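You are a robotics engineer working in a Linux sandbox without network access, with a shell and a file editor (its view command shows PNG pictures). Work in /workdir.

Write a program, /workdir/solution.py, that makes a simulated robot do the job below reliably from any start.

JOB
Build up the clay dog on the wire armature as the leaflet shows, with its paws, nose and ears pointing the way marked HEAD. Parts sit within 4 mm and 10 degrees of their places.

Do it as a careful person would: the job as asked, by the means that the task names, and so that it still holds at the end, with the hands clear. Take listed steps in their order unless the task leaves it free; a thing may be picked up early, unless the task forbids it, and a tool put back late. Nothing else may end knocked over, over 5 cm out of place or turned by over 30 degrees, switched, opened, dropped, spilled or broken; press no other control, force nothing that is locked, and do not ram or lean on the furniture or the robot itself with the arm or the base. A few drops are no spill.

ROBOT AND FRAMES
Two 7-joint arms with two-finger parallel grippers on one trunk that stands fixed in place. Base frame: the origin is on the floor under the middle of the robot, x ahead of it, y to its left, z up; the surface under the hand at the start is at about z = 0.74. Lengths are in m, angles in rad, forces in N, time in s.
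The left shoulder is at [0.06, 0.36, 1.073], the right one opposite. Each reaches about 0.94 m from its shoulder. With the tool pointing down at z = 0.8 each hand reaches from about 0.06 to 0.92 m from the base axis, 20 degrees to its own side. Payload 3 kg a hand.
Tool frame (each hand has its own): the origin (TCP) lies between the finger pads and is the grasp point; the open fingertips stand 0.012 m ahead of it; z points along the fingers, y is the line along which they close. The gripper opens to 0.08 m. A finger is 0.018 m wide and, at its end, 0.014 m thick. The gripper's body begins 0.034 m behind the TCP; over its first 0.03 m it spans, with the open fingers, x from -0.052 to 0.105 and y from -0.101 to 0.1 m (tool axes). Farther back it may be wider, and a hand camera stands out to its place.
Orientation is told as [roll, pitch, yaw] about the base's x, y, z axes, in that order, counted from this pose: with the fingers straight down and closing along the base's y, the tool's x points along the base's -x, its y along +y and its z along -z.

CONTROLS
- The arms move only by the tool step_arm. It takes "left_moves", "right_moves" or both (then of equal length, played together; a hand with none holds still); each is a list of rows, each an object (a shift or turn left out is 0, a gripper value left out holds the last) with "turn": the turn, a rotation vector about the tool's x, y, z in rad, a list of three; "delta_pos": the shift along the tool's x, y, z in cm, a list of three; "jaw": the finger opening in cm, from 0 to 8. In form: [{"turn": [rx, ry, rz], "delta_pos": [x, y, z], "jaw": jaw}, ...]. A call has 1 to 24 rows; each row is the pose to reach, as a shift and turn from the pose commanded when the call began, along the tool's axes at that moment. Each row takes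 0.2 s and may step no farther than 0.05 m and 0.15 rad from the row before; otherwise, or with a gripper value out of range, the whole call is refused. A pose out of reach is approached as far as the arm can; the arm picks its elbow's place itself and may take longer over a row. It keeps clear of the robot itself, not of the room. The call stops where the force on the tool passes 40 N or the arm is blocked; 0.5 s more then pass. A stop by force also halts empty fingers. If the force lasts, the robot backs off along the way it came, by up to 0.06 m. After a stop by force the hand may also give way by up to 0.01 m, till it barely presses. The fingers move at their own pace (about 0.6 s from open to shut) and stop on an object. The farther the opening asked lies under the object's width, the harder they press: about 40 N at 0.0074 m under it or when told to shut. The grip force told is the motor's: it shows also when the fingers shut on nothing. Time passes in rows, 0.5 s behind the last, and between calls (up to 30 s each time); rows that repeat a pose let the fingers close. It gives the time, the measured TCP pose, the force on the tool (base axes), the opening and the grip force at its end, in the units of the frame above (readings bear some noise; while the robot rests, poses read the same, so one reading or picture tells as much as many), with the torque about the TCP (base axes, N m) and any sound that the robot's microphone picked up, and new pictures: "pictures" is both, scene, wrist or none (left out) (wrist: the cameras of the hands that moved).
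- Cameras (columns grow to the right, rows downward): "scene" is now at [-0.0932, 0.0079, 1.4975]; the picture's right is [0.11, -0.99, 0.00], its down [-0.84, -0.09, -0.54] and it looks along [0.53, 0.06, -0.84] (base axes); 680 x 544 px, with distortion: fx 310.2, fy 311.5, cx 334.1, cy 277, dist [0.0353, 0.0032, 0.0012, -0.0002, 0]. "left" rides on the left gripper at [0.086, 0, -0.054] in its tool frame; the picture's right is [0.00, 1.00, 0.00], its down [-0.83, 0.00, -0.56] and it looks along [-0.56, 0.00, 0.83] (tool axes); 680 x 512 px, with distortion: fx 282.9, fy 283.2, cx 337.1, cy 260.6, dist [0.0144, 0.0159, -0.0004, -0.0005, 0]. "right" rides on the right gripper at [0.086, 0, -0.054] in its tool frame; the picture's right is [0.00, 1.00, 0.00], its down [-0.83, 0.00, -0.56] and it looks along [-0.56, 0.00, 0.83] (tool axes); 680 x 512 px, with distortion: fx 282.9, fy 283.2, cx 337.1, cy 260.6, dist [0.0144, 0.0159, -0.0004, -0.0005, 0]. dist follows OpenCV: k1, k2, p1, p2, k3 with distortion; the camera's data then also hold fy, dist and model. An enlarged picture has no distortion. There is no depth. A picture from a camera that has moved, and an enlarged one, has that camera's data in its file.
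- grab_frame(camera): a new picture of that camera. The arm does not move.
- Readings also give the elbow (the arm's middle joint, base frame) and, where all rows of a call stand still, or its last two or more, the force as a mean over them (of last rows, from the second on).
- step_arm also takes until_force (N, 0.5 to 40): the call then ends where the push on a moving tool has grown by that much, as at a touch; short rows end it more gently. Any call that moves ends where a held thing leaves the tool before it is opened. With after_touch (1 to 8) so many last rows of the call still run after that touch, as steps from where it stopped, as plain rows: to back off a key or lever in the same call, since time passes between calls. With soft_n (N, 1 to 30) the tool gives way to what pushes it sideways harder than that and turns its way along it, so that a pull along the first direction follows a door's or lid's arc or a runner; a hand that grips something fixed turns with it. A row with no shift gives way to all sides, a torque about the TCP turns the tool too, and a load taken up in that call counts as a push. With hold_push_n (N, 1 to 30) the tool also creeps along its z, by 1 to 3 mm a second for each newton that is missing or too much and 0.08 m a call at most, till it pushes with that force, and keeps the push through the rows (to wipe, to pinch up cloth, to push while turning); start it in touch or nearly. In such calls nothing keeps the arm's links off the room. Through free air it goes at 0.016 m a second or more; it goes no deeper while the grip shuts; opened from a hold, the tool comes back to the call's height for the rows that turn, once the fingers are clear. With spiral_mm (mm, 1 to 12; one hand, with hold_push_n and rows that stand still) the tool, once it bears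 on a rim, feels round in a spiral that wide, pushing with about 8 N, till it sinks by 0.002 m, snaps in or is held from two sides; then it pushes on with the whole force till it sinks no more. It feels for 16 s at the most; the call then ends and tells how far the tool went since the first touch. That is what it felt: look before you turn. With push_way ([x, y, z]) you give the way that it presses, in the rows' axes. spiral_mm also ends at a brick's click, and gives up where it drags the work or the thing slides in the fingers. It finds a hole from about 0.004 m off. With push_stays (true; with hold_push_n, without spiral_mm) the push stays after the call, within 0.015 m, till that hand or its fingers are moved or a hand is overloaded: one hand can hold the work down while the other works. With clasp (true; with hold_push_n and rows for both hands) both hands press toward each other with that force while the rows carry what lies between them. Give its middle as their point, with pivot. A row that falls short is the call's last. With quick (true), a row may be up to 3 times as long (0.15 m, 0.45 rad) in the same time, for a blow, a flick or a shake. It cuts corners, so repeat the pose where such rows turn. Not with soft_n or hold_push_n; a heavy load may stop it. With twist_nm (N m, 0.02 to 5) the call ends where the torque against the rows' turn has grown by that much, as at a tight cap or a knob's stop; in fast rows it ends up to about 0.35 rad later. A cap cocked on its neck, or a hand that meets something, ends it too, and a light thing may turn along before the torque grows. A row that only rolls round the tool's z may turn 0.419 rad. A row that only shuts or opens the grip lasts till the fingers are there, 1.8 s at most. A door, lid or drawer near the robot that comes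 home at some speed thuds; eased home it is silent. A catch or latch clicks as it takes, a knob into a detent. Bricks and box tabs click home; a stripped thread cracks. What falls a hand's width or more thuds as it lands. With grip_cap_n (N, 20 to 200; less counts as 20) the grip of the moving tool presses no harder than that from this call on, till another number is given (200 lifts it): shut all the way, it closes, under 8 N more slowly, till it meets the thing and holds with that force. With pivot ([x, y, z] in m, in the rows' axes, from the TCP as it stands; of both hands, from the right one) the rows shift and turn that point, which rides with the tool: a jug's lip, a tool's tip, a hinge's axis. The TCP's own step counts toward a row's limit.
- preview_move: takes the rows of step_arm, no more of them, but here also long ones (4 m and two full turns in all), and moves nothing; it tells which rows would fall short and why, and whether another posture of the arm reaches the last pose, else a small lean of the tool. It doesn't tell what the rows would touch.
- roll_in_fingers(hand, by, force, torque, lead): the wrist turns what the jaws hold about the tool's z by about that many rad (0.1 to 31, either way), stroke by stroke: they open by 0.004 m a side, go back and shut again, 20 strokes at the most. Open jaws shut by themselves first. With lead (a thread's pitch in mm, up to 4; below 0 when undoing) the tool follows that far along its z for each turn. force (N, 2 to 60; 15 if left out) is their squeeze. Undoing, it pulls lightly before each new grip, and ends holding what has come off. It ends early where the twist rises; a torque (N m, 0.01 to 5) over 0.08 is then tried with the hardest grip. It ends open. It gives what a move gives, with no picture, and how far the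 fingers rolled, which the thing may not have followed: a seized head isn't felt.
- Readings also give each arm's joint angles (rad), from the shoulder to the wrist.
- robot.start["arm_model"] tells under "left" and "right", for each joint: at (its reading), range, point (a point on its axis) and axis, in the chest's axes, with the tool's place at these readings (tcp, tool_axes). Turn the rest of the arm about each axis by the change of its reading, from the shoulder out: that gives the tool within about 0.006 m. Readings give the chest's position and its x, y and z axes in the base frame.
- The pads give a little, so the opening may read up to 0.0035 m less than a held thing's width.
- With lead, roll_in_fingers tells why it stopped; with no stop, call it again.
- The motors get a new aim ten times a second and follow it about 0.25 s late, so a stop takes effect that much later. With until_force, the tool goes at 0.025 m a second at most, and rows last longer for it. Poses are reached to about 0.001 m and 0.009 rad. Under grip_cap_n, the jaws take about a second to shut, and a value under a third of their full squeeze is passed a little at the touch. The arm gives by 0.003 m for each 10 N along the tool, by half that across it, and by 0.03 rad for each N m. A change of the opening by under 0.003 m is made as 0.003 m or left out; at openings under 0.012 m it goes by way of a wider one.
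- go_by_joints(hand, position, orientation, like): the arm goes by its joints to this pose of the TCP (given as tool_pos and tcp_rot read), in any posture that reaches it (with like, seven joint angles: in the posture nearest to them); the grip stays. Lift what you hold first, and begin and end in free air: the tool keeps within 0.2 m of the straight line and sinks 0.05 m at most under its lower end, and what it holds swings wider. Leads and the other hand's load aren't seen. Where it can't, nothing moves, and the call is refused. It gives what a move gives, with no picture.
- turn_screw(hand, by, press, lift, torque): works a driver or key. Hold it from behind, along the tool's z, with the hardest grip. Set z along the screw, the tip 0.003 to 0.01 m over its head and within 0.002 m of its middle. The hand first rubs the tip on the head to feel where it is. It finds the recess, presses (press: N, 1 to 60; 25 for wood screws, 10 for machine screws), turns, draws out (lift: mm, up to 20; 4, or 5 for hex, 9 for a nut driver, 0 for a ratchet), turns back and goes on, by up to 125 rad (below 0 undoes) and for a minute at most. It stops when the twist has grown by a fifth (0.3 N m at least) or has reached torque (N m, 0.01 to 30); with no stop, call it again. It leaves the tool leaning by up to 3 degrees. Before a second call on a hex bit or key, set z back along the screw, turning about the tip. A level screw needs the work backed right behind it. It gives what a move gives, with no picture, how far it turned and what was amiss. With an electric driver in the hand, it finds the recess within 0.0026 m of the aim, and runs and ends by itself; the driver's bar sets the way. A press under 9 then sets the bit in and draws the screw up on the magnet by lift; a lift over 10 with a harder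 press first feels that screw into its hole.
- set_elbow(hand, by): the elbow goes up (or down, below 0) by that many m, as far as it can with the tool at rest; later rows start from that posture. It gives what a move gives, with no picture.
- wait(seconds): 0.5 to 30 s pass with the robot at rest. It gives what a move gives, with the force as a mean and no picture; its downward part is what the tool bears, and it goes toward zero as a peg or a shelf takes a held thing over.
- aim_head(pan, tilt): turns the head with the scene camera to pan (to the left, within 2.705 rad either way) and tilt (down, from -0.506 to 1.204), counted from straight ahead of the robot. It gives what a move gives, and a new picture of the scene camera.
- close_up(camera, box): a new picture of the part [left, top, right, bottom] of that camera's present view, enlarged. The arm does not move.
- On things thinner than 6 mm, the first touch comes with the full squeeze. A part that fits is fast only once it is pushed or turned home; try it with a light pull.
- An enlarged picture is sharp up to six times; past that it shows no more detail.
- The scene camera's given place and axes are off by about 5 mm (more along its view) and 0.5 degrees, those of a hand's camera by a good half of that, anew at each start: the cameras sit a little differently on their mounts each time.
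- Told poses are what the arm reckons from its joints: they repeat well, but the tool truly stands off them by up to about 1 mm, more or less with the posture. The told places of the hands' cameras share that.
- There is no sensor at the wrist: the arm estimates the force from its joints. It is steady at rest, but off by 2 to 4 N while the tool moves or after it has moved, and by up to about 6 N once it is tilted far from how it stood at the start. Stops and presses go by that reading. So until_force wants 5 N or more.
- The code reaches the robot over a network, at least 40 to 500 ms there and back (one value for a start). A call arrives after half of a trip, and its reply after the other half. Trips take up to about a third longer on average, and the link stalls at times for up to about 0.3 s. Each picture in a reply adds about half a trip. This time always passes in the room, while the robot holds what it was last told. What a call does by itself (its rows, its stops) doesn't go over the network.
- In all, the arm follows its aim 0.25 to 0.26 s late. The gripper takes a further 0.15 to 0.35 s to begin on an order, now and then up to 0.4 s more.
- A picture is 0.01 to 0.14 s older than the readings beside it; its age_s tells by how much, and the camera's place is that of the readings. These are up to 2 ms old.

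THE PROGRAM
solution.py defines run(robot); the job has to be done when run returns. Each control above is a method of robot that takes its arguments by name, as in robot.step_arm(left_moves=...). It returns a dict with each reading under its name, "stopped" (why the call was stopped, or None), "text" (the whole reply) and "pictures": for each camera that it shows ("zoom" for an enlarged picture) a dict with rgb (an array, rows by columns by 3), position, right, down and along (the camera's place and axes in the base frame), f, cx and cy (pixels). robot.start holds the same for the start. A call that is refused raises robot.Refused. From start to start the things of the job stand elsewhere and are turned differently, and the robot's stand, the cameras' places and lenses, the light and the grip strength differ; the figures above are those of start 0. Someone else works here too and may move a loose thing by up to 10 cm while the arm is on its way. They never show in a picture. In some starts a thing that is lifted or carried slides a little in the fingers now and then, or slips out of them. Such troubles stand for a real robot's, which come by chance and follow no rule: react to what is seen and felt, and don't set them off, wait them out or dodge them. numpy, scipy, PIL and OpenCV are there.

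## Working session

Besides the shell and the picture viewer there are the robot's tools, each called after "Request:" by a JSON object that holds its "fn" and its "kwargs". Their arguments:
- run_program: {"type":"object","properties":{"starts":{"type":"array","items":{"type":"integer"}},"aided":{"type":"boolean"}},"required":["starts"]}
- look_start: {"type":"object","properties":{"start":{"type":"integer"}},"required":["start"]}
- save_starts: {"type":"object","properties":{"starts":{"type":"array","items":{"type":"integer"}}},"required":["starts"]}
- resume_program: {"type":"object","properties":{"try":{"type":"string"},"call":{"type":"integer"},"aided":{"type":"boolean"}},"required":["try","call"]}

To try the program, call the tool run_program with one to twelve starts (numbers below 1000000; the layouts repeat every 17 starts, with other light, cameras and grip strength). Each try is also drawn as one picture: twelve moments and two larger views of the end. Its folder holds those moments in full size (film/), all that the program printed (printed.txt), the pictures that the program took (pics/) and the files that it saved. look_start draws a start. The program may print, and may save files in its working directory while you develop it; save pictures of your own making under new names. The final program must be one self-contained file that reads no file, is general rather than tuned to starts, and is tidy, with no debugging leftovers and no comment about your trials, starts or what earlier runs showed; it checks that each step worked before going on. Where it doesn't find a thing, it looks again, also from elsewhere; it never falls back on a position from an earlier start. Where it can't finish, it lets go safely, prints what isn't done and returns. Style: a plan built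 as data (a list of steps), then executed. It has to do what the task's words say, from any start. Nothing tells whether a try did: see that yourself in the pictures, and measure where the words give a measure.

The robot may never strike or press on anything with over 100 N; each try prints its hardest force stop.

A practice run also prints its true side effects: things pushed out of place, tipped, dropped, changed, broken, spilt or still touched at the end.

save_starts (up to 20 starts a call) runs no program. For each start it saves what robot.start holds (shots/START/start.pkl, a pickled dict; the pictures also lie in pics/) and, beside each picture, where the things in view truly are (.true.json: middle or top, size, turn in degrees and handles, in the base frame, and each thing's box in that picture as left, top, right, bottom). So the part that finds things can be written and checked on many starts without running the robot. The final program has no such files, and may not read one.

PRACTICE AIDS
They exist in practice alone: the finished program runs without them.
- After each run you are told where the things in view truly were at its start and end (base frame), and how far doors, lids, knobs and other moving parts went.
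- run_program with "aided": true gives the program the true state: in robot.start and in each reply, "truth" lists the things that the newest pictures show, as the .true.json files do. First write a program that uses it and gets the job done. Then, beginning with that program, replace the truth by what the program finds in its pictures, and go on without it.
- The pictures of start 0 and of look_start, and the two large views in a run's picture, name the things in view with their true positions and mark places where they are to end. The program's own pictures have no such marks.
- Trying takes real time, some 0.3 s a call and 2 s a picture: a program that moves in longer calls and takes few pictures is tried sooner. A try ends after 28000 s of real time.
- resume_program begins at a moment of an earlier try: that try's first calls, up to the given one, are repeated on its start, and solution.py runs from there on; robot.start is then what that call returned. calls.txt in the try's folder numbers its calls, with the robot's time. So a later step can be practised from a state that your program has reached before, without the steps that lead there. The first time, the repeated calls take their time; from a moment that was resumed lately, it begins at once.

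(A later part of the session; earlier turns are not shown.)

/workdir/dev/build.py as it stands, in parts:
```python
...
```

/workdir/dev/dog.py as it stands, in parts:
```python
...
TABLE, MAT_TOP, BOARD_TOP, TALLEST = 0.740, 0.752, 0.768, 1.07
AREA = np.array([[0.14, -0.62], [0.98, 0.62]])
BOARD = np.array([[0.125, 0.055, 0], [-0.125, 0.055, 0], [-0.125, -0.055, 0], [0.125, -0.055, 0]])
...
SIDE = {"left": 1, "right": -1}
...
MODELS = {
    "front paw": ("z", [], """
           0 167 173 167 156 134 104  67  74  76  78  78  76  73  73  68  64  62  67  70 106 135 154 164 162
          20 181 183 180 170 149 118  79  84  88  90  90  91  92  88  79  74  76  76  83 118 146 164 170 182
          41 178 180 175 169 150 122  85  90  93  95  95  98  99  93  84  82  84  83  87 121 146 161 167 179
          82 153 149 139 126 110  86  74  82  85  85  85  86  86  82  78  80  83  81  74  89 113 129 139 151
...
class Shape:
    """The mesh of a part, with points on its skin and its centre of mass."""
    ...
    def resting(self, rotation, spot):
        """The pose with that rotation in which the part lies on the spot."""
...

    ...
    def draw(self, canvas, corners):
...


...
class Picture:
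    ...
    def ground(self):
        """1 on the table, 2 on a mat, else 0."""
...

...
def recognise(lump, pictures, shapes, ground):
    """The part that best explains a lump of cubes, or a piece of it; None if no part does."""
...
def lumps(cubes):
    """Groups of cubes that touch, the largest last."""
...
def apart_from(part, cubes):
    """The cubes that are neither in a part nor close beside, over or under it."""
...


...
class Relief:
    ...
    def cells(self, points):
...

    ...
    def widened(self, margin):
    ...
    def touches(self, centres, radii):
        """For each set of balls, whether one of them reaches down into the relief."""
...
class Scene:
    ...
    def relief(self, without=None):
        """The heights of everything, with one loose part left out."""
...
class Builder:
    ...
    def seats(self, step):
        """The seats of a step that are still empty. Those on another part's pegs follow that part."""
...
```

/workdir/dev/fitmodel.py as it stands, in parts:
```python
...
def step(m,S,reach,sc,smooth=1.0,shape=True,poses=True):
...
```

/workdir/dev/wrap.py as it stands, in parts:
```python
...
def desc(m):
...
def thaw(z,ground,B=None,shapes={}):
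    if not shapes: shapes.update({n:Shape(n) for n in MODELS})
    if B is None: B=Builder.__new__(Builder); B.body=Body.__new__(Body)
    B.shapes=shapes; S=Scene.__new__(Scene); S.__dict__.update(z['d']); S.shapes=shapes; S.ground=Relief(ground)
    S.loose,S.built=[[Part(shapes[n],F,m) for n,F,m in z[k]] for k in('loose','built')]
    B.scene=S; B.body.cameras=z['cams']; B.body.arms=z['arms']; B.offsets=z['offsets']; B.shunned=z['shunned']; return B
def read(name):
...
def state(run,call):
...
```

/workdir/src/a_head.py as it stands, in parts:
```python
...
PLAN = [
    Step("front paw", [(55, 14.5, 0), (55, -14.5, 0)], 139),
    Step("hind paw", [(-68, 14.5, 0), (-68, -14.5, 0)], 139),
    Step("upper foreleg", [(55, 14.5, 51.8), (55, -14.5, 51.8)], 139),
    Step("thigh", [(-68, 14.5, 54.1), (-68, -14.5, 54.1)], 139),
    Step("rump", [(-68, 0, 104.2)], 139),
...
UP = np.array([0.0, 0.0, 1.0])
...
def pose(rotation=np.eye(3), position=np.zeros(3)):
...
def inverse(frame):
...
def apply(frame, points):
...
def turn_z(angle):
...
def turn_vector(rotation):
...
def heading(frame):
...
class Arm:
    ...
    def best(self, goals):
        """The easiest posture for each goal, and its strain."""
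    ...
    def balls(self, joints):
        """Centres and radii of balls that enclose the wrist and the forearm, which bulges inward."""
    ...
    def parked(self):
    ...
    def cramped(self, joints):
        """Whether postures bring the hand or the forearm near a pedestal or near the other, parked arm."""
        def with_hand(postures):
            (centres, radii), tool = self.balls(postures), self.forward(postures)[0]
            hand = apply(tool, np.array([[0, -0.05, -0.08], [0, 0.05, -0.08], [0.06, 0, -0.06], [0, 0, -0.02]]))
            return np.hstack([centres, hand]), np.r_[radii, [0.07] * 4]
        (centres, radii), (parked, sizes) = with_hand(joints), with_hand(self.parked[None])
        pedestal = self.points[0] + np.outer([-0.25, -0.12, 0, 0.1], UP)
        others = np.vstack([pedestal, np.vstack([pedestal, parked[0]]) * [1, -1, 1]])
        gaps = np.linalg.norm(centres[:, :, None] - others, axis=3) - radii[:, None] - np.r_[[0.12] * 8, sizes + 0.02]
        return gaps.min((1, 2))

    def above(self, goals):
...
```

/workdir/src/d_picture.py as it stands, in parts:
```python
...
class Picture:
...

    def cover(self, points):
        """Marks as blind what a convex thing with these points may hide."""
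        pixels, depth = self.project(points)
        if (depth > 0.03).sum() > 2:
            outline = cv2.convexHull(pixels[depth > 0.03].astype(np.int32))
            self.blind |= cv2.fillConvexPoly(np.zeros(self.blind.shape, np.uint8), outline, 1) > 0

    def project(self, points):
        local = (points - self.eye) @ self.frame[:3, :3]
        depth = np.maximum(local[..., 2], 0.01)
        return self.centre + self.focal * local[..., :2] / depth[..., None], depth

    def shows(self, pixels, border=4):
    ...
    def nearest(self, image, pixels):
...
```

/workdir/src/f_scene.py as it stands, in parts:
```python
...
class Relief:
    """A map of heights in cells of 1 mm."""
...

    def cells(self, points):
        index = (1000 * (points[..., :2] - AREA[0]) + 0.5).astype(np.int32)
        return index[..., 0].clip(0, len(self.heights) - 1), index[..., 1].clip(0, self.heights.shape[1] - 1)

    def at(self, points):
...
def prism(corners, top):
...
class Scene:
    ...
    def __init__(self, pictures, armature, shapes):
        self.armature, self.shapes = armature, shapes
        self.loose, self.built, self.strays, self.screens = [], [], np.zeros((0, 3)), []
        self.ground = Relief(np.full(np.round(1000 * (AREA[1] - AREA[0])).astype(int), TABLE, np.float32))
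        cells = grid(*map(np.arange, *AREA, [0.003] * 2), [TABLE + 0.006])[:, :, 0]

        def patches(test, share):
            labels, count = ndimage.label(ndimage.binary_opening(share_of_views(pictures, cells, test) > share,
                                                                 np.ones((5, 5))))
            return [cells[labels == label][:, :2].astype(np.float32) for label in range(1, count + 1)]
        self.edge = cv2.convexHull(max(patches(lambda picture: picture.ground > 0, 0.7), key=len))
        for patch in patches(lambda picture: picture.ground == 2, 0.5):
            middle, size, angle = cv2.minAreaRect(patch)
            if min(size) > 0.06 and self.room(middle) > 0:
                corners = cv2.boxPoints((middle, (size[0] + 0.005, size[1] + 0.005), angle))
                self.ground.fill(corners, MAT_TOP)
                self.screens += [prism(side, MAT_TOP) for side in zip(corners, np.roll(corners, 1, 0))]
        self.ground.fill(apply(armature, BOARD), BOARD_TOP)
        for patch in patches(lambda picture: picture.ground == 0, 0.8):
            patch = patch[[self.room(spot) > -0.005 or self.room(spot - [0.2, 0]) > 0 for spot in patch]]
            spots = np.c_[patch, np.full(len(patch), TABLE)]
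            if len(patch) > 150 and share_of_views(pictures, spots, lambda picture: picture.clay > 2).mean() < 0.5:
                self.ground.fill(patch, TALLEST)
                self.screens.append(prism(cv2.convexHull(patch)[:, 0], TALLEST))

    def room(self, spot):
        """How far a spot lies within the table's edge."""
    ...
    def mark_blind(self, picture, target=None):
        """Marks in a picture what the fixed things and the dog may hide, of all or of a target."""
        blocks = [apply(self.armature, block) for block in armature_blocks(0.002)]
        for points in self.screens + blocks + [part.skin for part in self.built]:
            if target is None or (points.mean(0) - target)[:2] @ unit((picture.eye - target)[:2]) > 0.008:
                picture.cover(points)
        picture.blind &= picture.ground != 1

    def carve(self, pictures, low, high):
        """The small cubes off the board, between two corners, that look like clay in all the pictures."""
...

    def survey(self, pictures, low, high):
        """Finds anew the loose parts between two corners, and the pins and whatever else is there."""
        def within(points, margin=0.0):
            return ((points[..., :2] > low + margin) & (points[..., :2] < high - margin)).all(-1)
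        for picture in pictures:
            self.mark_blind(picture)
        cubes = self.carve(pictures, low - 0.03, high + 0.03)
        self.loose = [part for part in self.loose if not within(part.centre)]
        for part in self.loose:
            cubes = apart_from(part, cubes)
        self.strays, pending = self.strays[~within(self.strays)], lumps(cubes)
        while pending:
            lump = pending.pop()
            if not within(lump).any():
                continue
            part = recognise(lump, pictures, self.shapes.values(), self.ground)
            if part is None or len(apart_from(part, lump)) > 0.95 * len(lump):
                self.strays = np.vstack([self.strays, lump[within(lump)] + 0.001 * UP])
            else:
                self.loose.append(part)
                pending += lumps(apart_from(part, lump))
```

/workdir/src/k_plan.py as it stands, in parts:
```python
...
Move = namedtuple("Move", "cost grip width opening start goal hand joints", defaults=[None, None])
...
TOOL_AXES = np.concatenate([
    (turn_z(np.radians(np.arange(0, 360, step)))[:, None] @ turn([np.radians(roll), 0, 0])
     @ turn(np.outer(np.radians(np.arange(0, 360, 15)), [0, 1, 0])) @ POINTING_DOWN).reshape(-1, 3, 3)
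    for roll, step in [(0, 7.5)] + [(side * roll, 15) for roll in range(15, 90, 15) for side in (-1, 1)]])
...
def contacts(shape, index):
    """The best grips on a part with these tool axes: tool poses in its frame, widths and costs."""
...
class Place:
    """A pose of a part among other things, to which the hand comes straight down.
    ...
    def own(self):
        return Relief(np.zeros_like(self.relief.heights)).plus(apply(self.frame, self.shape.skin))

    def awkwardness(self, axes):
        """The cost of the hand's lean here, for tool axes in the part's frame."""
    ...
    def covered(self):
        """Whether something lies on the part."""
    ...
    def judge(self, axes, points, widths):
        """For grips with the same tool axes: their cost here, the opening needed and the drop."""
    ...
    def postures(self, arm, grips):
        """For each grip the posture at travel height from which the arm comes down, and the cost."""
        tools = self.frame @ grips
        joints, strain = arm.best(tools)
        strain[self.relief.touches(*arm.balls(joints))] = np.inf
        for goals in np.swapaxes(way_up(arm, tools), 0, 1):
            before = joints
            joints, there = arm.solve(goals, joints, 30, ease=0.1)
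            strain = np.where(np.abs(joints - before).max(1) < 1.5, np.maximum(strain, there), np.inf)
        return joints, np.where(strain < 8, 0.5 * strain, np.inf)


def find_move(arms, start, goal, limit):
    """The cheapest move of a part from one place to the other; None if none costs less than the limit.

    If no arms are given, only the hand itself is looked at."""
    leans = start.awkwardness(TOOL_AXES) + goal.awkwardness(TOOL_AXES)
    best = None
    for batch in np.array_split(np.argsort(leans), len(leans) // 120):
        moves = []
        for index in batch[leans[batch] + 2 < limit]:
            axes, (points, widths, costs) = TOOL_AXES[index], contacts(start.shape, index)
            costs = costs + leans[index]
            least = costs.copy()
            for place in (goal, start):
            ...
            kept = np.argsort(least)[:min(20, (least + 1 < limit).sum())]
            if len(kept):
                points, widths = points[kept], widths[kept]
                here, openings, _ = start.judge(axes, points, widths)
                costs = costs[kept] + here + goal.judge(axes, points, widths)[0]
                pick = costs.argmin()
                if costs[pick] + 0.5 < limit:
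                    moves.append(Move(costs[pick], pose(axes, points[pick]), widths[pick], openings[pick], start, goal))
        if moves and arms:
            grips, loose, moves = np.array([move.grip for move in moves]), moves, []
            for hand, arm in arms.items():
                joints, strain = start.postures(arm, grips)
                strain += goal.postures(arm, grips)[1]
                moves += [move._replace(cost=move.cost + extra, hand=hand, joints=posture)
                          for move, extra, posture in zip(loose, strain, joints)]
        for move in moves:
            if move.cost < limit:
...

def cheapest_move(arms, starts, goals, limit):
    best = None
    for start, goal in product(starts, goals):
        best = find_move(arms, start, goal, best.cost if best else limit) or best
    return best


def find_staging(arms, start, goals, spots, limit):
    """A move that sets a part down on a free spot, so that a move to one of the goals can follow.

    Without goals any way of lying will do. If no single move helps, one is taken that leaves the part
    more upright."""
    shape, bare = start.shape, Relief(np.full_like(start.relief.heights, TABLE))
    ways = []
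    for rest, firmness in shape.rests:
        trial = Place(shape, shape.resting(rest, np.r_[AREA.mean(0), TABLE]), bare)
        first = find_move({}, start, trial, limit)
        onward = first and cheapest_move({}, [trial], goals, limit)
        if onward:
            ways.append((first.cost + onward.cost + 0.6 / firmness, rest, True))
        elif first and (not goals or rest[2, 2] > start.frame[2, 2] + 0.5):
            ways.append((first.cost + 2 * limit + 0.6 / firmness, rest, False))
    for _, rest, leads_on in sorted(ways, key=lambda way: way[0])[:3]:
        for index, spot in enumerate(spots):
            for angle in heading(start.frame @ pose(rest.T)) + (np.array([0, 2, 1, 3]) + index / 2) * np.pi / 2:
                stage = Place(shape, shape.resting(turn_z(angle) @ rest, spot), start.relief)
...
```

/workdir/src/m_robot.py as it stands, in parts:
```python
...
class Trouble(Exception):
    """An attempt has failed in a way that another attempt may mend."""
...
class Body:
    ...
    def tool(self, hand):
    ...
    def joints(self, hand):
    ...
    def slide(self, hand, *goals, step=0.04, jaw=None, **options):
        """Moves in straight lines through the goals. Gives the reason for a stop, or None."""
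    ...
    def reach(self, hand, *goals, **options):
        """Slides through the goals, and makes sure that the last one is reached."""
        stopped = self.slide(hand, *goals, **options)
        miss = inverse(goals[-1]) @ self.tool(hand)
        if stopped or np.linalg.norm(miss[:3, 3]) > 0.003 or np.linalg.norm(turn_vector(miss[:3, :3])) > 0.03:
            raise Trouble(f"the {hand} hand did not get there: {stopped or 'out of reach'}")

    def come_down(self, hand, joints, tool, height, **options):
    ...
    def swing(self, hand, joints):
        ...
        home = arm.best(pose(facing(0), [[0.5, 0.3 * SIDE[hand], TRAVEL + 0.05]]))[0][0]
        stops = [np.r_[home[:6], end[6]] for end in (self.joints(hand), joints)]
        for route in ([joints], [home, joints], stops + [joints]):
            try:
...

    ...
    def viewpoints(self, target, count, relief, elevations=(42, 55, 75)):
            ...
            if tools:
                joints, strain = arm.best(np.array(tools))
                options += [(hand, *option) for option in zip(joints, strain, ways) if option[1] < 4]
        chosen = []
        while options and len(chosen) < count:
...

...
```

```bash
cd /workdir && export OMP_NUM_THREADS=1 OPENBLAS_NUM_THREADS=1 && python3 - <<'E'
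def sub(f,a,b):
    s=open(f).read(); assert s.count(a)==1,(f,a,s.count(a)); open(f,'w').write(s.replace(a,b))
f='src/a_head.py'
sub(f,'''        pedestal = self.points[0] + np.outer([-0.25, -0.12, 0, 0.1], UP)
        others = np.vstack([pedestal, np.vstack([pedestal, parked[0]]) * [1, -1, 1]])
        gaps = np.linalg.norm(centres[:, :, None] - others, axis=3) - radii[:, None] - np.r_[[0.12] * 8, sizes + 0.02]
        return gaps.min((1, 2))
''','''        pedestal = self.points[0] + np.outer([-0.24, -0.12, 0], UP)
        others = np.vstack([pedestal, np.vstack([pedestal, parked[0]]) * [1, -1, 1]])
        sizes = np.r_[[0.085] * 3, [0.12] * 3, sizes + 0.02]
        return (np.linalg.norm(centres[:, :, None] - others, axis=3) < radii[:, None] + sizes).any((1, 2))
''')
sub('src/k_plan.py','''        strain[self.relief.touches(*arm.balls(joints))] = np.inf
''','''        strain[self.relief.touches(*arm.balls(joints)) | arm.cramped(joints)] = np.inf
''')
sub('src/k_plan.py','''            strain = np.where(np.abs(joints - before).max(1) < 1.5, np.maximum(strain, there), np.inf)
        return joints, np.where(strain < 8,''','''            smooth = (np.abs(joints - before).max(1) < 1.5) & ~arm.cramped(joints)
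            strain = np.where(smooth, np.maximum(strain, there), np.inf)
        return joints, np.where(strain < 4.5,''')
sub('src/m_robot.py','''        stops = [np.r_[home[:6], end[6]] for end in (self.joints(hand), joints)]
        for route in ([joints], [home, joints], stops + [joints]):''','''        stops = [np.r_[home[:6], end[6]] for end in (self.joints(hand), joints)]
        for route in ([joints], [home, joints], stops + [(stops[1] + joints) / 2, joints]):''')
sub('src/m_robot.py','''                joints, strain = arm.best(np.array(tools))
''','''                joints, strain = arm.best(np.array(tools))
                strain[arm.cramped(joints)] = np.inf
''')
sub('src/m_robot.py','''        stopped = self.slide(hand, *goals, **options)
        miss = inverse(goals[-1]) @ self.tool(hand)
        if stopped or np.linalg.norm(miss[:3, 3]) > 0.003 or np.linalg.norm(turn_vector(miss[:3, :3])) > 0.03:
            raise Trouble(f"the {hand} hand did not get there: {stopped or 'out of reach'}")
''','''        for way in (goals, goals[-1:]):
            stopped = self.slide(hand, *way, **options)
            miss = inverse(goals[-1]) @ self.tool(hand)
            if stopped:
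                break
            if np.linalg.norm(miss[:3, 3]) < 0.002 and np.linalg.norm(turn_vector(miss[:3, :3])) < 0.02:
                return
        raise Trouble(f"the {hand} hand did not get there: {stopped or 'out of reach'}")
''')
E
python3 dev/build.py; cd dev; cat > p2.py <<'E'
from wrap import *
np.set_printoptions(precision=2)
def why(B,a,b,lean=5):
    arms=B.body.arms; leans=a.awkwardness(TOOL_AXES)+b.awkwardness(TOOL_AXES); c=np.zeros(6); out=[]
    for j in np.flatnonzero(leans<lean):
        P,W,C=contacts(a.shape,j)
        if not len(P): continue
        k=np.argsort(C)[:150]; P,W,C=P[k],W[k],C[k]
        ja,jb=a.judge(TOOL_AXES[j],P,W)[0],b.judge(TOOL_AXES[j],P,W)[0]; c+=[1,len(P),np.isfinite(ja).sum(),np.isfinite(jb).sum(),np.isfinite(ja+jb).sum(),0]
        if np.isfinite(ja+jb).any():
            q=np.argmin(ja+jb+C); out.append((leans[j]+C[q]+ja[q]+jb[q],j,P[q],W[q],C[q])); c[5]+=1
    print('axes, grips, free pick, free seat, both',c)
    for t,j,P,W,C in sorted(out,key=lambda o:o[0])[:10]:
        g=pose(TOOL_AXES[j],P); s=''
        for arm in arms.values():
            for pl in (a,b):
                q,st=arm.best((pl.frame@g)[None]); s+=' [%.1f t%d c%d %.1f]'%(st[0],pl.relief.touches(*arm.balls(q))[0],arm.cramped(q)[0],pl.postures(arm,g[None])[1][0])
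        print(desc(Move(t,g,W,0,a,b,'-')),'C%.1f'%C,s)
if __name__=='__main__':
    (n,name,z),g=state(sys.argv[1],int(sys.argv[2])); B=thaw(z,g); S=B.scene; step=[s for s in PLAN if s.part==name][0]
    for p in S.loose:
        if p.shape.name==name:
            a=Place(p.shape,p.frame,S.relief(p)); print(name,p.centre,'covered',a.covered())
            for seat in B.seats(step): why(B,a,Place(p.shape,seat,S.relief(),min(.02,(step.peg_top-step.seats[0][2])/3e3)))
E
python3 p2.py ../runs/014_start108 1060
```

```text
1728 lines; longest 161
ribcage [ 0.62 -0.29  0.77] covered False
axes, grips, free pick, free seat, both [  650. 36789.   490.  9924.    66.    44.]Traceback (most recent call last):
  File "/workdir/dev/p2.py", line 24, in <module>
    for seat in B.seats(step): why(B,a,Place(p.shape,seat,S.relief(),min(.02,(step.peg_top-step.seats[0][2])/3e3)))
                               ~~~^^^^^^^^^^^^^^^^^^^^^^^^^^^^^^^^^^^^^^^^^^^^^^^^^^^^^^^^^^^^^^^^^^^^^^^^^^^^^^^^^
  File "/workdir/dev/p2.py", line 17, in why
    q,st=arm.best((pl.frame@g)[None]); s+=' [%.1f t%d c%d %.1f]'%(st[0],pl.relief.touches(*arm.balls(q))[0],arm.cramped(q)[0],pl.postures(arm,g[None])[1][0])
                                                                                           ~~~~~~~~~^^^
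  File "/workdir/dev/dog.py", line 233, in balls
    back, inward = self.side * axes[:, 4], -self.side * axes[:, 5]
                   ^^^^^^^^^
AttributeError: 'Arm' object has no attribute 'side'
```

```bash
cd /workdir/dev && export OMP_NUM_THREADS=1 OPENBLAS_NUM_THREADS=1 && python3 - <<'E'
s=open('wrap.py').read()
s=s.replace("B.body.arms=z['arms'];","B.body.arms=z['arms']; [setattr(a,'side',SIDE[h]) for h,a in z['arms'].items()];")
s+='''
def relief_image(S,centre=None,half=.2,zoom=2):
    H=S.relief().widened(.001).heights
    im=cv2.applyColorMap((np.sqrt((H-.739)/.36).clip(0,1)*255).astype(np.uint8),cv2.COLORMAP_TURBO)
    cv2.polylines(im,[((S.edge[:,0]-AREA[0])*1000)[:,::-1].astype(np.int32)],True,(255,255,255),1)
    im[S.ground.cells(S.strays)]=255
    if centre is not None:
        im=np.pad(im,((300,300),(300,300),(0,0))); i,j=((np.array(centre)[:2]-AREA[0])*1000+300).astype(int); h=int(half*1000); im=im[i-h:i+h,j-h:j+h]
    return cv2.resize(im[::-1,::-1],None,fx=zoom,fy=zoom,interpolation=cv2.INTER_NEAREST if zoom>=1 else cv2.INTER_AREA)
'''
open('wrap.py','w').write(s)
E
python3 p2.py ../runs/014_start108 1060; python3 - <<'E'
from wrap import *
T=[]
for c in (180,1060,1100):
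    (n,name,z),g=state('../runs/014_start108',c); B=thaw(z,g); T.append(relief_image(B.scene,zoom=.6))
cv2.imwrite('/workdir/v/a.png',np.vstack(T))
E
```

```text
ribcage [ 0.62 -0.29  0.77] covered False
axes, grips, free pick, free seat, both [  650. 36789.   490.  9924.    66.    44.]
9.5 - w61 | (0.629 -0.293) up  2 tilt -1 roll-16 az  -2 c0.0 drop0 | (0.450 -0.048) up  0 tilt +0 roll-15 az 120 c0.0 drop0 C6.4  [inf t0 c0 inf] [0.9 t0 c0 0.5] [0.4 t0 c0 0.2] [1.6 t0 c0 0.8]
12.0 - w39 | (0.629 -0.293) up  2 tilt+17 roll +0 az 133 c0.0 drop0 | (0.450 -0.048) up  0 tilt+15 roll +0 az-105 c2.3 drop9 C9.5  [1.0 t0 c0 0.5] [0.3 t0 c0 0.2] [1.6 t0 c0 0.8] [inf t0 c0 inf]
13.8 - w41 | (0.629 -0.293) up  2 tilt-32 roll -0 az -47 c2.2 drop0 | (0.450 -0.048) up  0 tilt-30 roll +0 az  75 c2.2 drop9 C8.6  [2.1 t1 c0 inf] [inf t0 c0 inf] [5.2 t1 c0 inf] [2.4 t0 c0 1.2]
13.8 - w38 | (0.629 -0.293) up  2 tilt-30 roll -2 az  43 c0.0 drop0 | (0.450 -0.048) up  0 tilt-30 roll +0 az 165 c0.1 drop0 C12.9  [inf t0 c0 inf] [0.6 t0 c0 0.4] [4.2 t0 c0 2.1] [0.5 t0 c0 0.3]
14.5 - w46 | (0.629 -0.293) up  2 tilt+32 roll+15 az 133 c0.7 drop0 | (0.450 -0.048) up  0 tilt+30 roll+15 az-105 c2.2 drop9 C7.8  [2.7 t1 c0 inf] [0.7 t0 c0 0.4] [1.0 t1 c0 inf] [8.0 t0 c0 inf]
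15.8 - w46 | (0.629 -0.293) up  2 tilt-32 roll-15 az -47 c2.2 drop0 | (0.450 -0.048) up  0 tilt-30 roll-15 az  75 c2.0 drop8 C7.8  [2.1 t1 c0 inf] [3.1 t0 c0 inf] [1.6 t1 c0 inf] [8.1 t0 c0 inf]
16.4 - w13 | (0.629 -0.293) up  2 tilt +1 roll-16 az  58 c0.0 drop0 | (0.450 -0.048) up  0 tilt +0 roll-15 az-180 c2.3 drop9 C11.0  [2.8 t0 c0 1.4] [0.5 t0 c0 0.3] [2.7 t0 c0 1.3] [0.8 t0 c0 0.4]
16.5 - w13 | (0.629 -0.293) up  2 tilt -1 roll+16 az-122 c0.0 drop0 | (0.450 -0.048) up  0 tilt +0 roll+15 az   0 c2.3 drop9 C11.1  [0.5 t0 c0 0.2] [0.6 t0 c0 0.4] [2.6 t0 c0 inf] [0.5 t0 c0 0.2]
17.3 - w13 | (0.629 -0.293) up  2 tilt+14 roll+16 az-122 c0.0 drop0 | (0.450 -0.048) up  0 tilt+15 roll+15 az   0 c2.5 drop10 C11.5  [0.6 t0 c0 inf] [0.5 t0 c0 0.4] [9.6 t0 c0 inf] [0.4 t0 c0 0.2]
17.3 - w13 | (0.629 -0.293) up  2 tilt-14 roll-16 az  58 c0.0 drop0 | (0.450 -0.048) up  0 tilt-15 roll-15 az-180 c2.5 drop10 C11.5  [inf t0 c0 inf] [0.4 t0 c0 0.3] [8.3 t0 c0 inf] [0.8 t0 c0 0.4]
```

View /workdir/v/a.png

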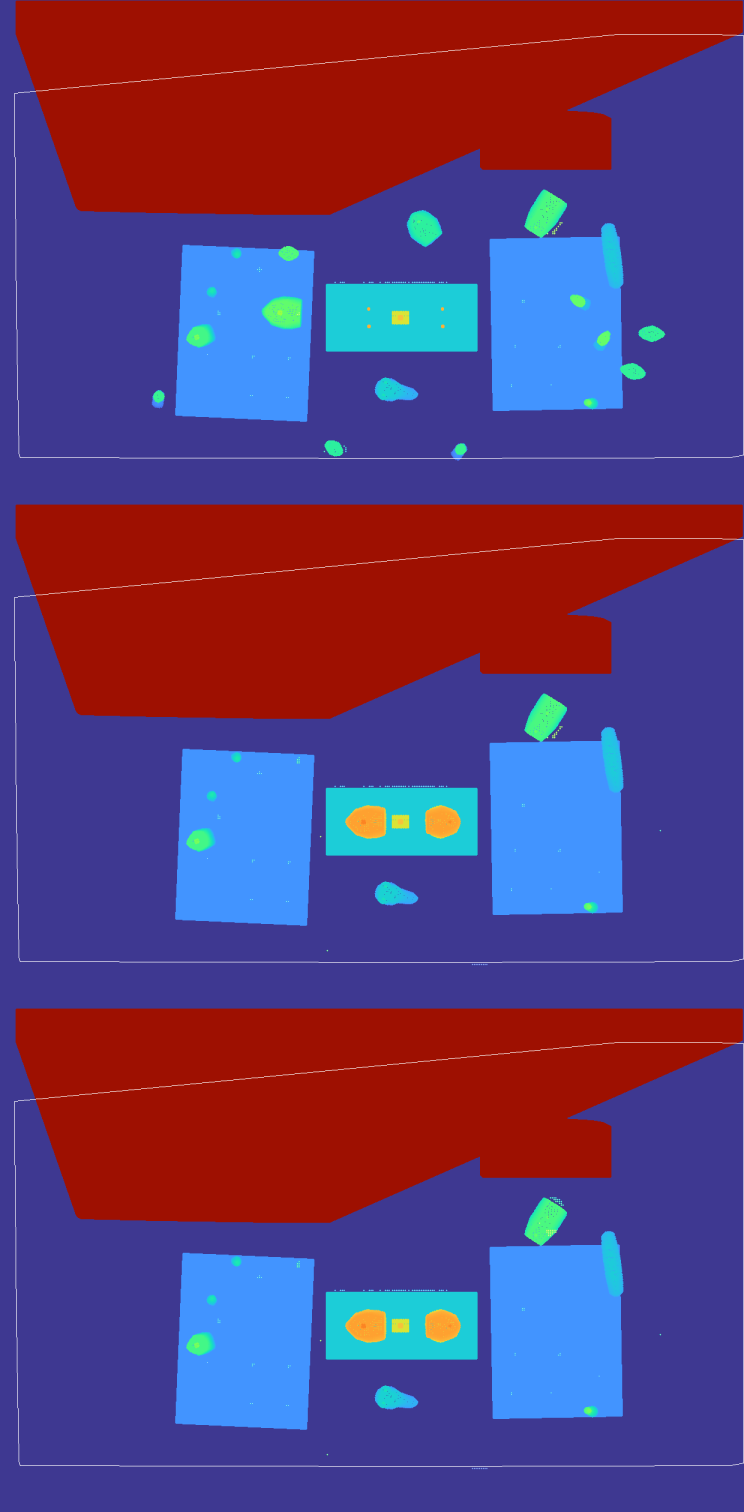

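```bash
cd /workdir && export OMP_NUM_THREADS=1 OPENBLAS_NUM_THREADS=1 && python3 - <<'E'
def sub(f,a,b):
    s=open(f).read(); assert s.count(a)==1,(f,a,s.count(a)); open(f,'w').write(s.replace(a,b))
f='src/f_scene.py'
s=open(f).read(); a=s.index('    def survey(')
s=s[:a]+'''    def unexplained(self, pictures, cubes):
        """The cubes that look like clay where neither a known part nor the board or the table's rim shows."""
        cubes = cubes[[self.room(cube) > 0.008 for cube in cubes]]
        board, votes = prism(apply(self.armature, BOARD)[:, :2], BOARD_TOP), np.zeros(len(cubes))
        for picture in pictures:
            known = (picture.blind | picture.silhouette(board)).astype(np.uint8)
            for part in self.loose:
                part.shape.draw(known, picture.project(apply(part.frame, part.shape.vertices))[0])
            pixels, depth = picture.project(cubes)
            apart = picture.nearest(cv2.distanceTransform(1 - known, cv2.DIST_L2, 3), pixels) * depth / picture.focal
            votes += picture.shows(pixels) & (picture.nearest(picture.clay, pixels) > 2) & (apart > 0.002)
        return cubes[votes >= 2]

    def survey(self, pictures, low, high):
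        """Finds anew the loose parts between two corners, and the pins and whatever else is there."""
        def within(points):
            return ((points[..., :2] > low) & (points[..., :2] < high)).all(-1)
        for picture in pictures:
            self.mark_blind(picture)
        cubes = self.carve(pictures, low - 0.03, high + 0.03)
        self.loose = [part for part in self.loose if not within(part.centre)]
        for part in self.loose:
            cubes = apart_from(part, cubes)
        pending, rest = lumps(cubes), np.zeros((0, 3))
        while pending:
            lump = pending.pop()
            part = recognise(lump, pictures, self.shapes.values(), self.ground) if within(lump).any() else None
            if part is None or len(apart_from(part, lump)) > 0.95 * len(lump):
                rest = np.vstack([rest, lump[within(lump)]])
            else:
                self.loose.append(part)
                pending += lumps(apart_from(part, lump))
        self.strays = np.vstack([self.strays[~within(self.strays)], self.unexplained(pictures, rest) + 0.001 * UP])
'''
open(f,'w').write(s)
sub(f,"picture.cover(points)","picture.blind |= picture.silhouette(points)")
f='src/d_picture.py'
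s=open(f).read(); a=s.index('    def cover('); b=s.index('    def project(')
s=s[:a]+'''    def silhouette(self, points):
        """The pixels that a convex thing with these points covers."""
        (pixels, depth), mask = self.project(points), np.zeros(self.blind.shape, np.uint8)
        if (depth > 0.03).sum() > 2:
            cv2.fillConvexPoly(mask, cv2.convexHull(pixels[depth > 0.03].astype(np.int32)), 1)
        return mask > 0

'''+s[b:]
open(f,'w').write(s)

f='src/k_plan.py'
sub(f,'''def find_move(arms, start, goal, limit):
    """The cheapest move of a part from one place to the other; None if none costs less than the limit.

    If no arms are given, only the hand itself is looked at."""
''','''class Anywhere(Place):
    """A way of lying on a bare table, at a spot that is still to be chosen."""

    def __init__(self, shape, rotation):
        super().__init__(shape, shape.resting(rotation, np.r_[AREA.mean(0), TABLE]), Relief.level(TABLE))

    def postures(self, arm, grips):
        return np.zeros((len(grips), 7)), np.zeros(len(grips))


def find_move(arms, start, goal, limit):
    """The cheapest move of a part from one place to the other; None if none costs less than the limit."""
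''')
s=open(f).read(); a=s.index('        if moves and arms:'); b=s.index('def cheapest_move')
s=s[:a]+'''        for hand, arm in arms.items() if moves else ():
            grips = np.array([move.grip for move in moves])
            joints, costs = start.postures(arm, grips)
            costs += goal.postures(arm, grips)[1] + [move.cost for move in moves]
            pick = costs.argmin()
            if costs[pick] < limit:
                limit, best = costs[pick], moves[pick]._replace(cost=costs[pick], hand=hand, joints=joints[pick])
    return best


'''+s[b:]
a=s.index('    shape, bare = start.shape')
s=s[:a]+'''    shape, ways = start.shape, []
    for rest, firmness in shape.rests:
        trial, wobble = Anywhere(shape, rest), max(1 / firmness - 4, 0)
        first = find_move(arms, start, trial, limit - wobble)
        onward = first and cheapest_move(arms, [trial], goals, limit)
        if onward:
            ways.append((first.cost + wobble + onward.cost, rest, first.hand, goals))
        elif first and (not goals or rest[2, 2] > start.frame[2, 2] + 0.5 < 0.2):
            ways.append((first.cost + wobble + 2 * limit, rest, first.hand, []))
    for _, rest, hand, onward in sorted(ways, key=lambda way: way[0])[:3]:
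        for index, spot in enumerate(sorted(spots, key=lambda spot: SIDE[hand] * spot[1] < -0.2)):
            for angle in heading(start.frame @ pose(rest.T)) + (np.array([0, 2, 1, 3]) + index / 2) * np.pi / 2:
                stage = Place(shape, shape.resting(turn_z(angle) @ rest, spot), start.relief)
                move = find_move(arms, start, stage, limit)
                if move and (not onward or cheapest_move(arms, [stage], onward, limit)):
                    return move
    return None
'''
s=s.replace('''    Without goals any way of lying will do. If no single move helps, one is taken that leaves the part
    more upright."""''','''    Without goals any way of lying will do, and a part on its head may first be laid on its side."""''')
s=s.replace("rest[2, 2] > start.frame[2, 2] + 0.5 < 0.2","start.frame[2, 2] < -0.3 < rest[2, 2]")
s=s.replace("Relief(np.zeros_like(self.relief.heights))","Relief.level(0)")
open(f,'w').write(s)
sub('src/f_scene.py','''    def cells(self''','''    @classmethod
    def level(cls, height):
        return cls(np.full(np.round(1000 * (AREA[1] - AREA[0])).astype(int), height, np.float32))

    def cells(self''')
sub('src/f_scene.py',"Relief(np.full(np.round(1000 * (AREA[1] - AREA[0])).astype(int), TABLE, np.float32))","Relief.level(TABLE)")
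E
python3 dev/build.py; cd dev; python3 v6.py | cut -c1-200;  python3 - <<'E'
from off import *
for n in MODELS:
    s=Shape(n); print(n,[(int(np.degrees(np.arccos(r[2,2]))),int(np.degrees(np.arctan2(r[2,1],r[2,0]))),round(float(f),2)) for r,f in s.rests])
E
```

```text
1747 lines; longest 161
102 17 0.7 7.7
  worst ok [2.24 2.34] ['ear as ear 1.2mm 16deg m0.78 tilt0'] extra [('ear', array([0.38, 0.35, 0.75]), np.float64(0.85))] strays 47
105 17 0.8 8.6
  worst ok [1.41 3.33] [] extra [('ear', array([0.38, 0.22, 0.75]), np.float64(0.82))] strays 76
107 17 0.8 8.8
  worst ok [1.35 2.57] [] extra [('ear', array([0.46, 0.18, 0.75]), np.float64(0.87))] strays 68
110 17 0.8 9.2
  worst ok [2.16 3.4 ] [] extra [('ear', array([0.28, 0.21, 0.75]), np.float64(0.91))] strays 55
112 17 0.8 8.9
  worst ok [1.84 3.64] [] extra [('ear', array([0.5 , 0.38, 0.76]), np.float64(0.88))] strays 63
113 17 0.9 11.9
  worst ok [2.43 2.73] ['thigh as thigh 0.0mm 1deg m0.54 tilt86', 'ear as ear 1.1mm 8deg m0.93 tilt0'] extra [('ear', array([0.78, 0.37, 0.75]), np.float64(0.88))] strays 38
116 17 0.9 9.5
  worst ok [2.05 4.27] [] extra [('ear', array([0.4 , 0.42, 0.76]), np.float64(0.92))] strays 53
front paw [(100, -179, 0.14), (100, 149, 0.12), (100, -133, 0.12), (98, -120, 0.12), (90, -89, 0.79), (179, 90, 0.23), (0, 0, 0.3), (91, 89, 0.79), (90, 75, 0.12), (91, -59, 0.13), (90, 60, 0.11), (91, -59, 0.14)]
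hind paw [(100, 179, 0.21), (99, -150, 0.13), (179, 90, 0.29), (0, 0, 0.23), (90, 89, 0.79), (88, -74, 0.79), (86, 60, 0.13), (78, -14, 0.13)]
upper foreleg [(87, -119, 0.79), (85, 119, 0.79), (179, 90, 0.5), (0, 0, 0.26), (82, -59, 0.52), (84, 71, 0.35)]
thigh [(79, -105, 0.79), (81, 104, 0.79), (179, 90, 0.51), (0, 0, 0.17), (83, 79, 0.22), (84, -70, 0.3), (83, -14, 0.13), (83, 0, 0.12)]
rump [(94, -179, 0.62), (158, -179, 0.22), (94, -104, 0.79), (95, 104, 0.79), (0, 0, 0.79), (91, -74, 0.27), (93, 75, 0.25), (67, 0, 0.46)]
breast [(91, 104, 0.79), (95, -94, 0.79), (0, 0, 0.79), (100, 89, 0.79), (145, 0, 0.22), (94, 0, 0.73)]
ribcage [(85, 179, 0.65), (96, -90, 0.79), (0, 0, 0.34), (99, 90, 0.79), (68, -75, 0.19), (65, 75, 0.32), (84, 0, 0.35)]
back strip [(174, -84, 0.79), (0, -149, 0.79), (89, 90, 0.12)]
tail [(102, -165, 0.11), (102, 179, 0.13), (102, -150, 0.12), (99, -120, 0.19), (98, 107, 0.16), (96, -88, 0.12), (0, 0, 0.19), (92, -72, 0.12), (89, 66, 0.79), (87, -59, 0.79), (77, -15, 0.12)]
neck [(86, -138, 0.28), (83, 150, 0.14), (91, 123, 0.15), (0, 0, 0.68), (97, -75, 0.79), (95, 78, 0.79), (105, 0, 0.61)]
head [(146, -135, 0.14), (159, 179, 0.42), (149, 139, 0.13), (117, 111, 0.12), (96, -103, 0.7), (59, -105, 0.12), (61, 106, 0.13), (98, 104, 0.72), (95, 101, 0.7), (0, -40, 0.79), (125, 0, 0.4)]
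ear [(111, -165, 0.79), (93, 134, 0.12), (105, -119, 0.79), (0, 0, 0.57), (95, -59, 0.51), (97, 60, 0.79), (92, -44, 0.13), (89, -29, 0.12), (95, 45, 0.13), (85, 0, 0.12), (86, 15, 0.13)]
```

```bash
cd /workdir; ls; ls src dev runs; wc -l src/*.py; cat dev/build.py; cat solution.py
```

```text
dev
dev.txt
pics
runs
shots
solution.py
src
start0
v
dev:
__pycache__
b1.py
b2.py
b3.py
ba.py
ba2.py
build.py
dog.py
fit2.py
fit3.py
fitmodel.py
lib.py
mod
off.py
p1.py
p2.py
p3.py
phys.py
r1.py
rec.py
scan.py
ses
shape.py
split.py
t1.py
t2.py
t3.py
t4.py
t5.py
t6.py
t7.py
t8.py
v1.py
v10.py
v11.py
v2.py
v3.py
v4.py
v5.py
v6.py
v7.py
v8.py
v9.py
vis.py
wrap.py

runs:
002_start0
003_start0
004_start0
005_start6
006_start6
008_start2
008_start6
009_start1
009_start23
009_start40
009_start6
010_start1
010_start23
010_start40
011_start40
012_start10
012_start40
013_start102
013_start105
013_start107
013_start110
013_start112
013_start113
013_start116
014_start108
014_start112

src:
a_head.py
c_shape.py
d_picture.py
e_armature.py
e_fit.py
f_scene.py
k_plan.py
m_robot.py
p_build.py
z_dev.py
  261 src/a_head.py
  119 src/c_shape.py
   94 src/d_picture.py
  107 src/e_armature.py
  151 src/e_fit.py
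  172 src/f_scene.py
  198 src/k_plan.py
  171 src/m_robot.py
  323 src/p_build.py
    4 src/z_dev.py
 1600 total
import glob,pickle,numpy as np
F=pickle.load(open('/workdir/dev/mod/final.pkl','rb'))
def table():
    out=['MODELS = {']
    for n in ['front_paw','hind_paw','upper_foreleg','thigh','rump','breast','ribcage','back_strip','tail','neck','head','ear']:
        m=F[n]['m']; pegs=[tuple(round(v*1e3,1)+0.0 for v in map(float,p[:5]))+(4 if p[5]==4 else 8,) for p in m['pegs']]
        out.append(f'    "{n.replace("_"," ")}": ("{m["axis"]}", {pegs}, """')
        for t,h in zip(m['t'],m['h']): out.append('        %4d'%round(t*1e4)+''.join(' %3d'%round(v*1e4) for v in h))
        out[-1]+='"""),'
    return '\n'.join(out+['}'])
s=''.join(open(f).read() for f in sorted(glob.glob('/workdir/src/*.py'))).replace('MODELS = {}',table())
open('/workdir/dev/dog.py','w').write(s); print(len(s.split('\n')),'lines; longest',max(map(len,s.split('\n'))))
import sys; sys.path.insert(0,'/workdir/dev')
import wrap
def run(robot): wrap.main(robot)
```

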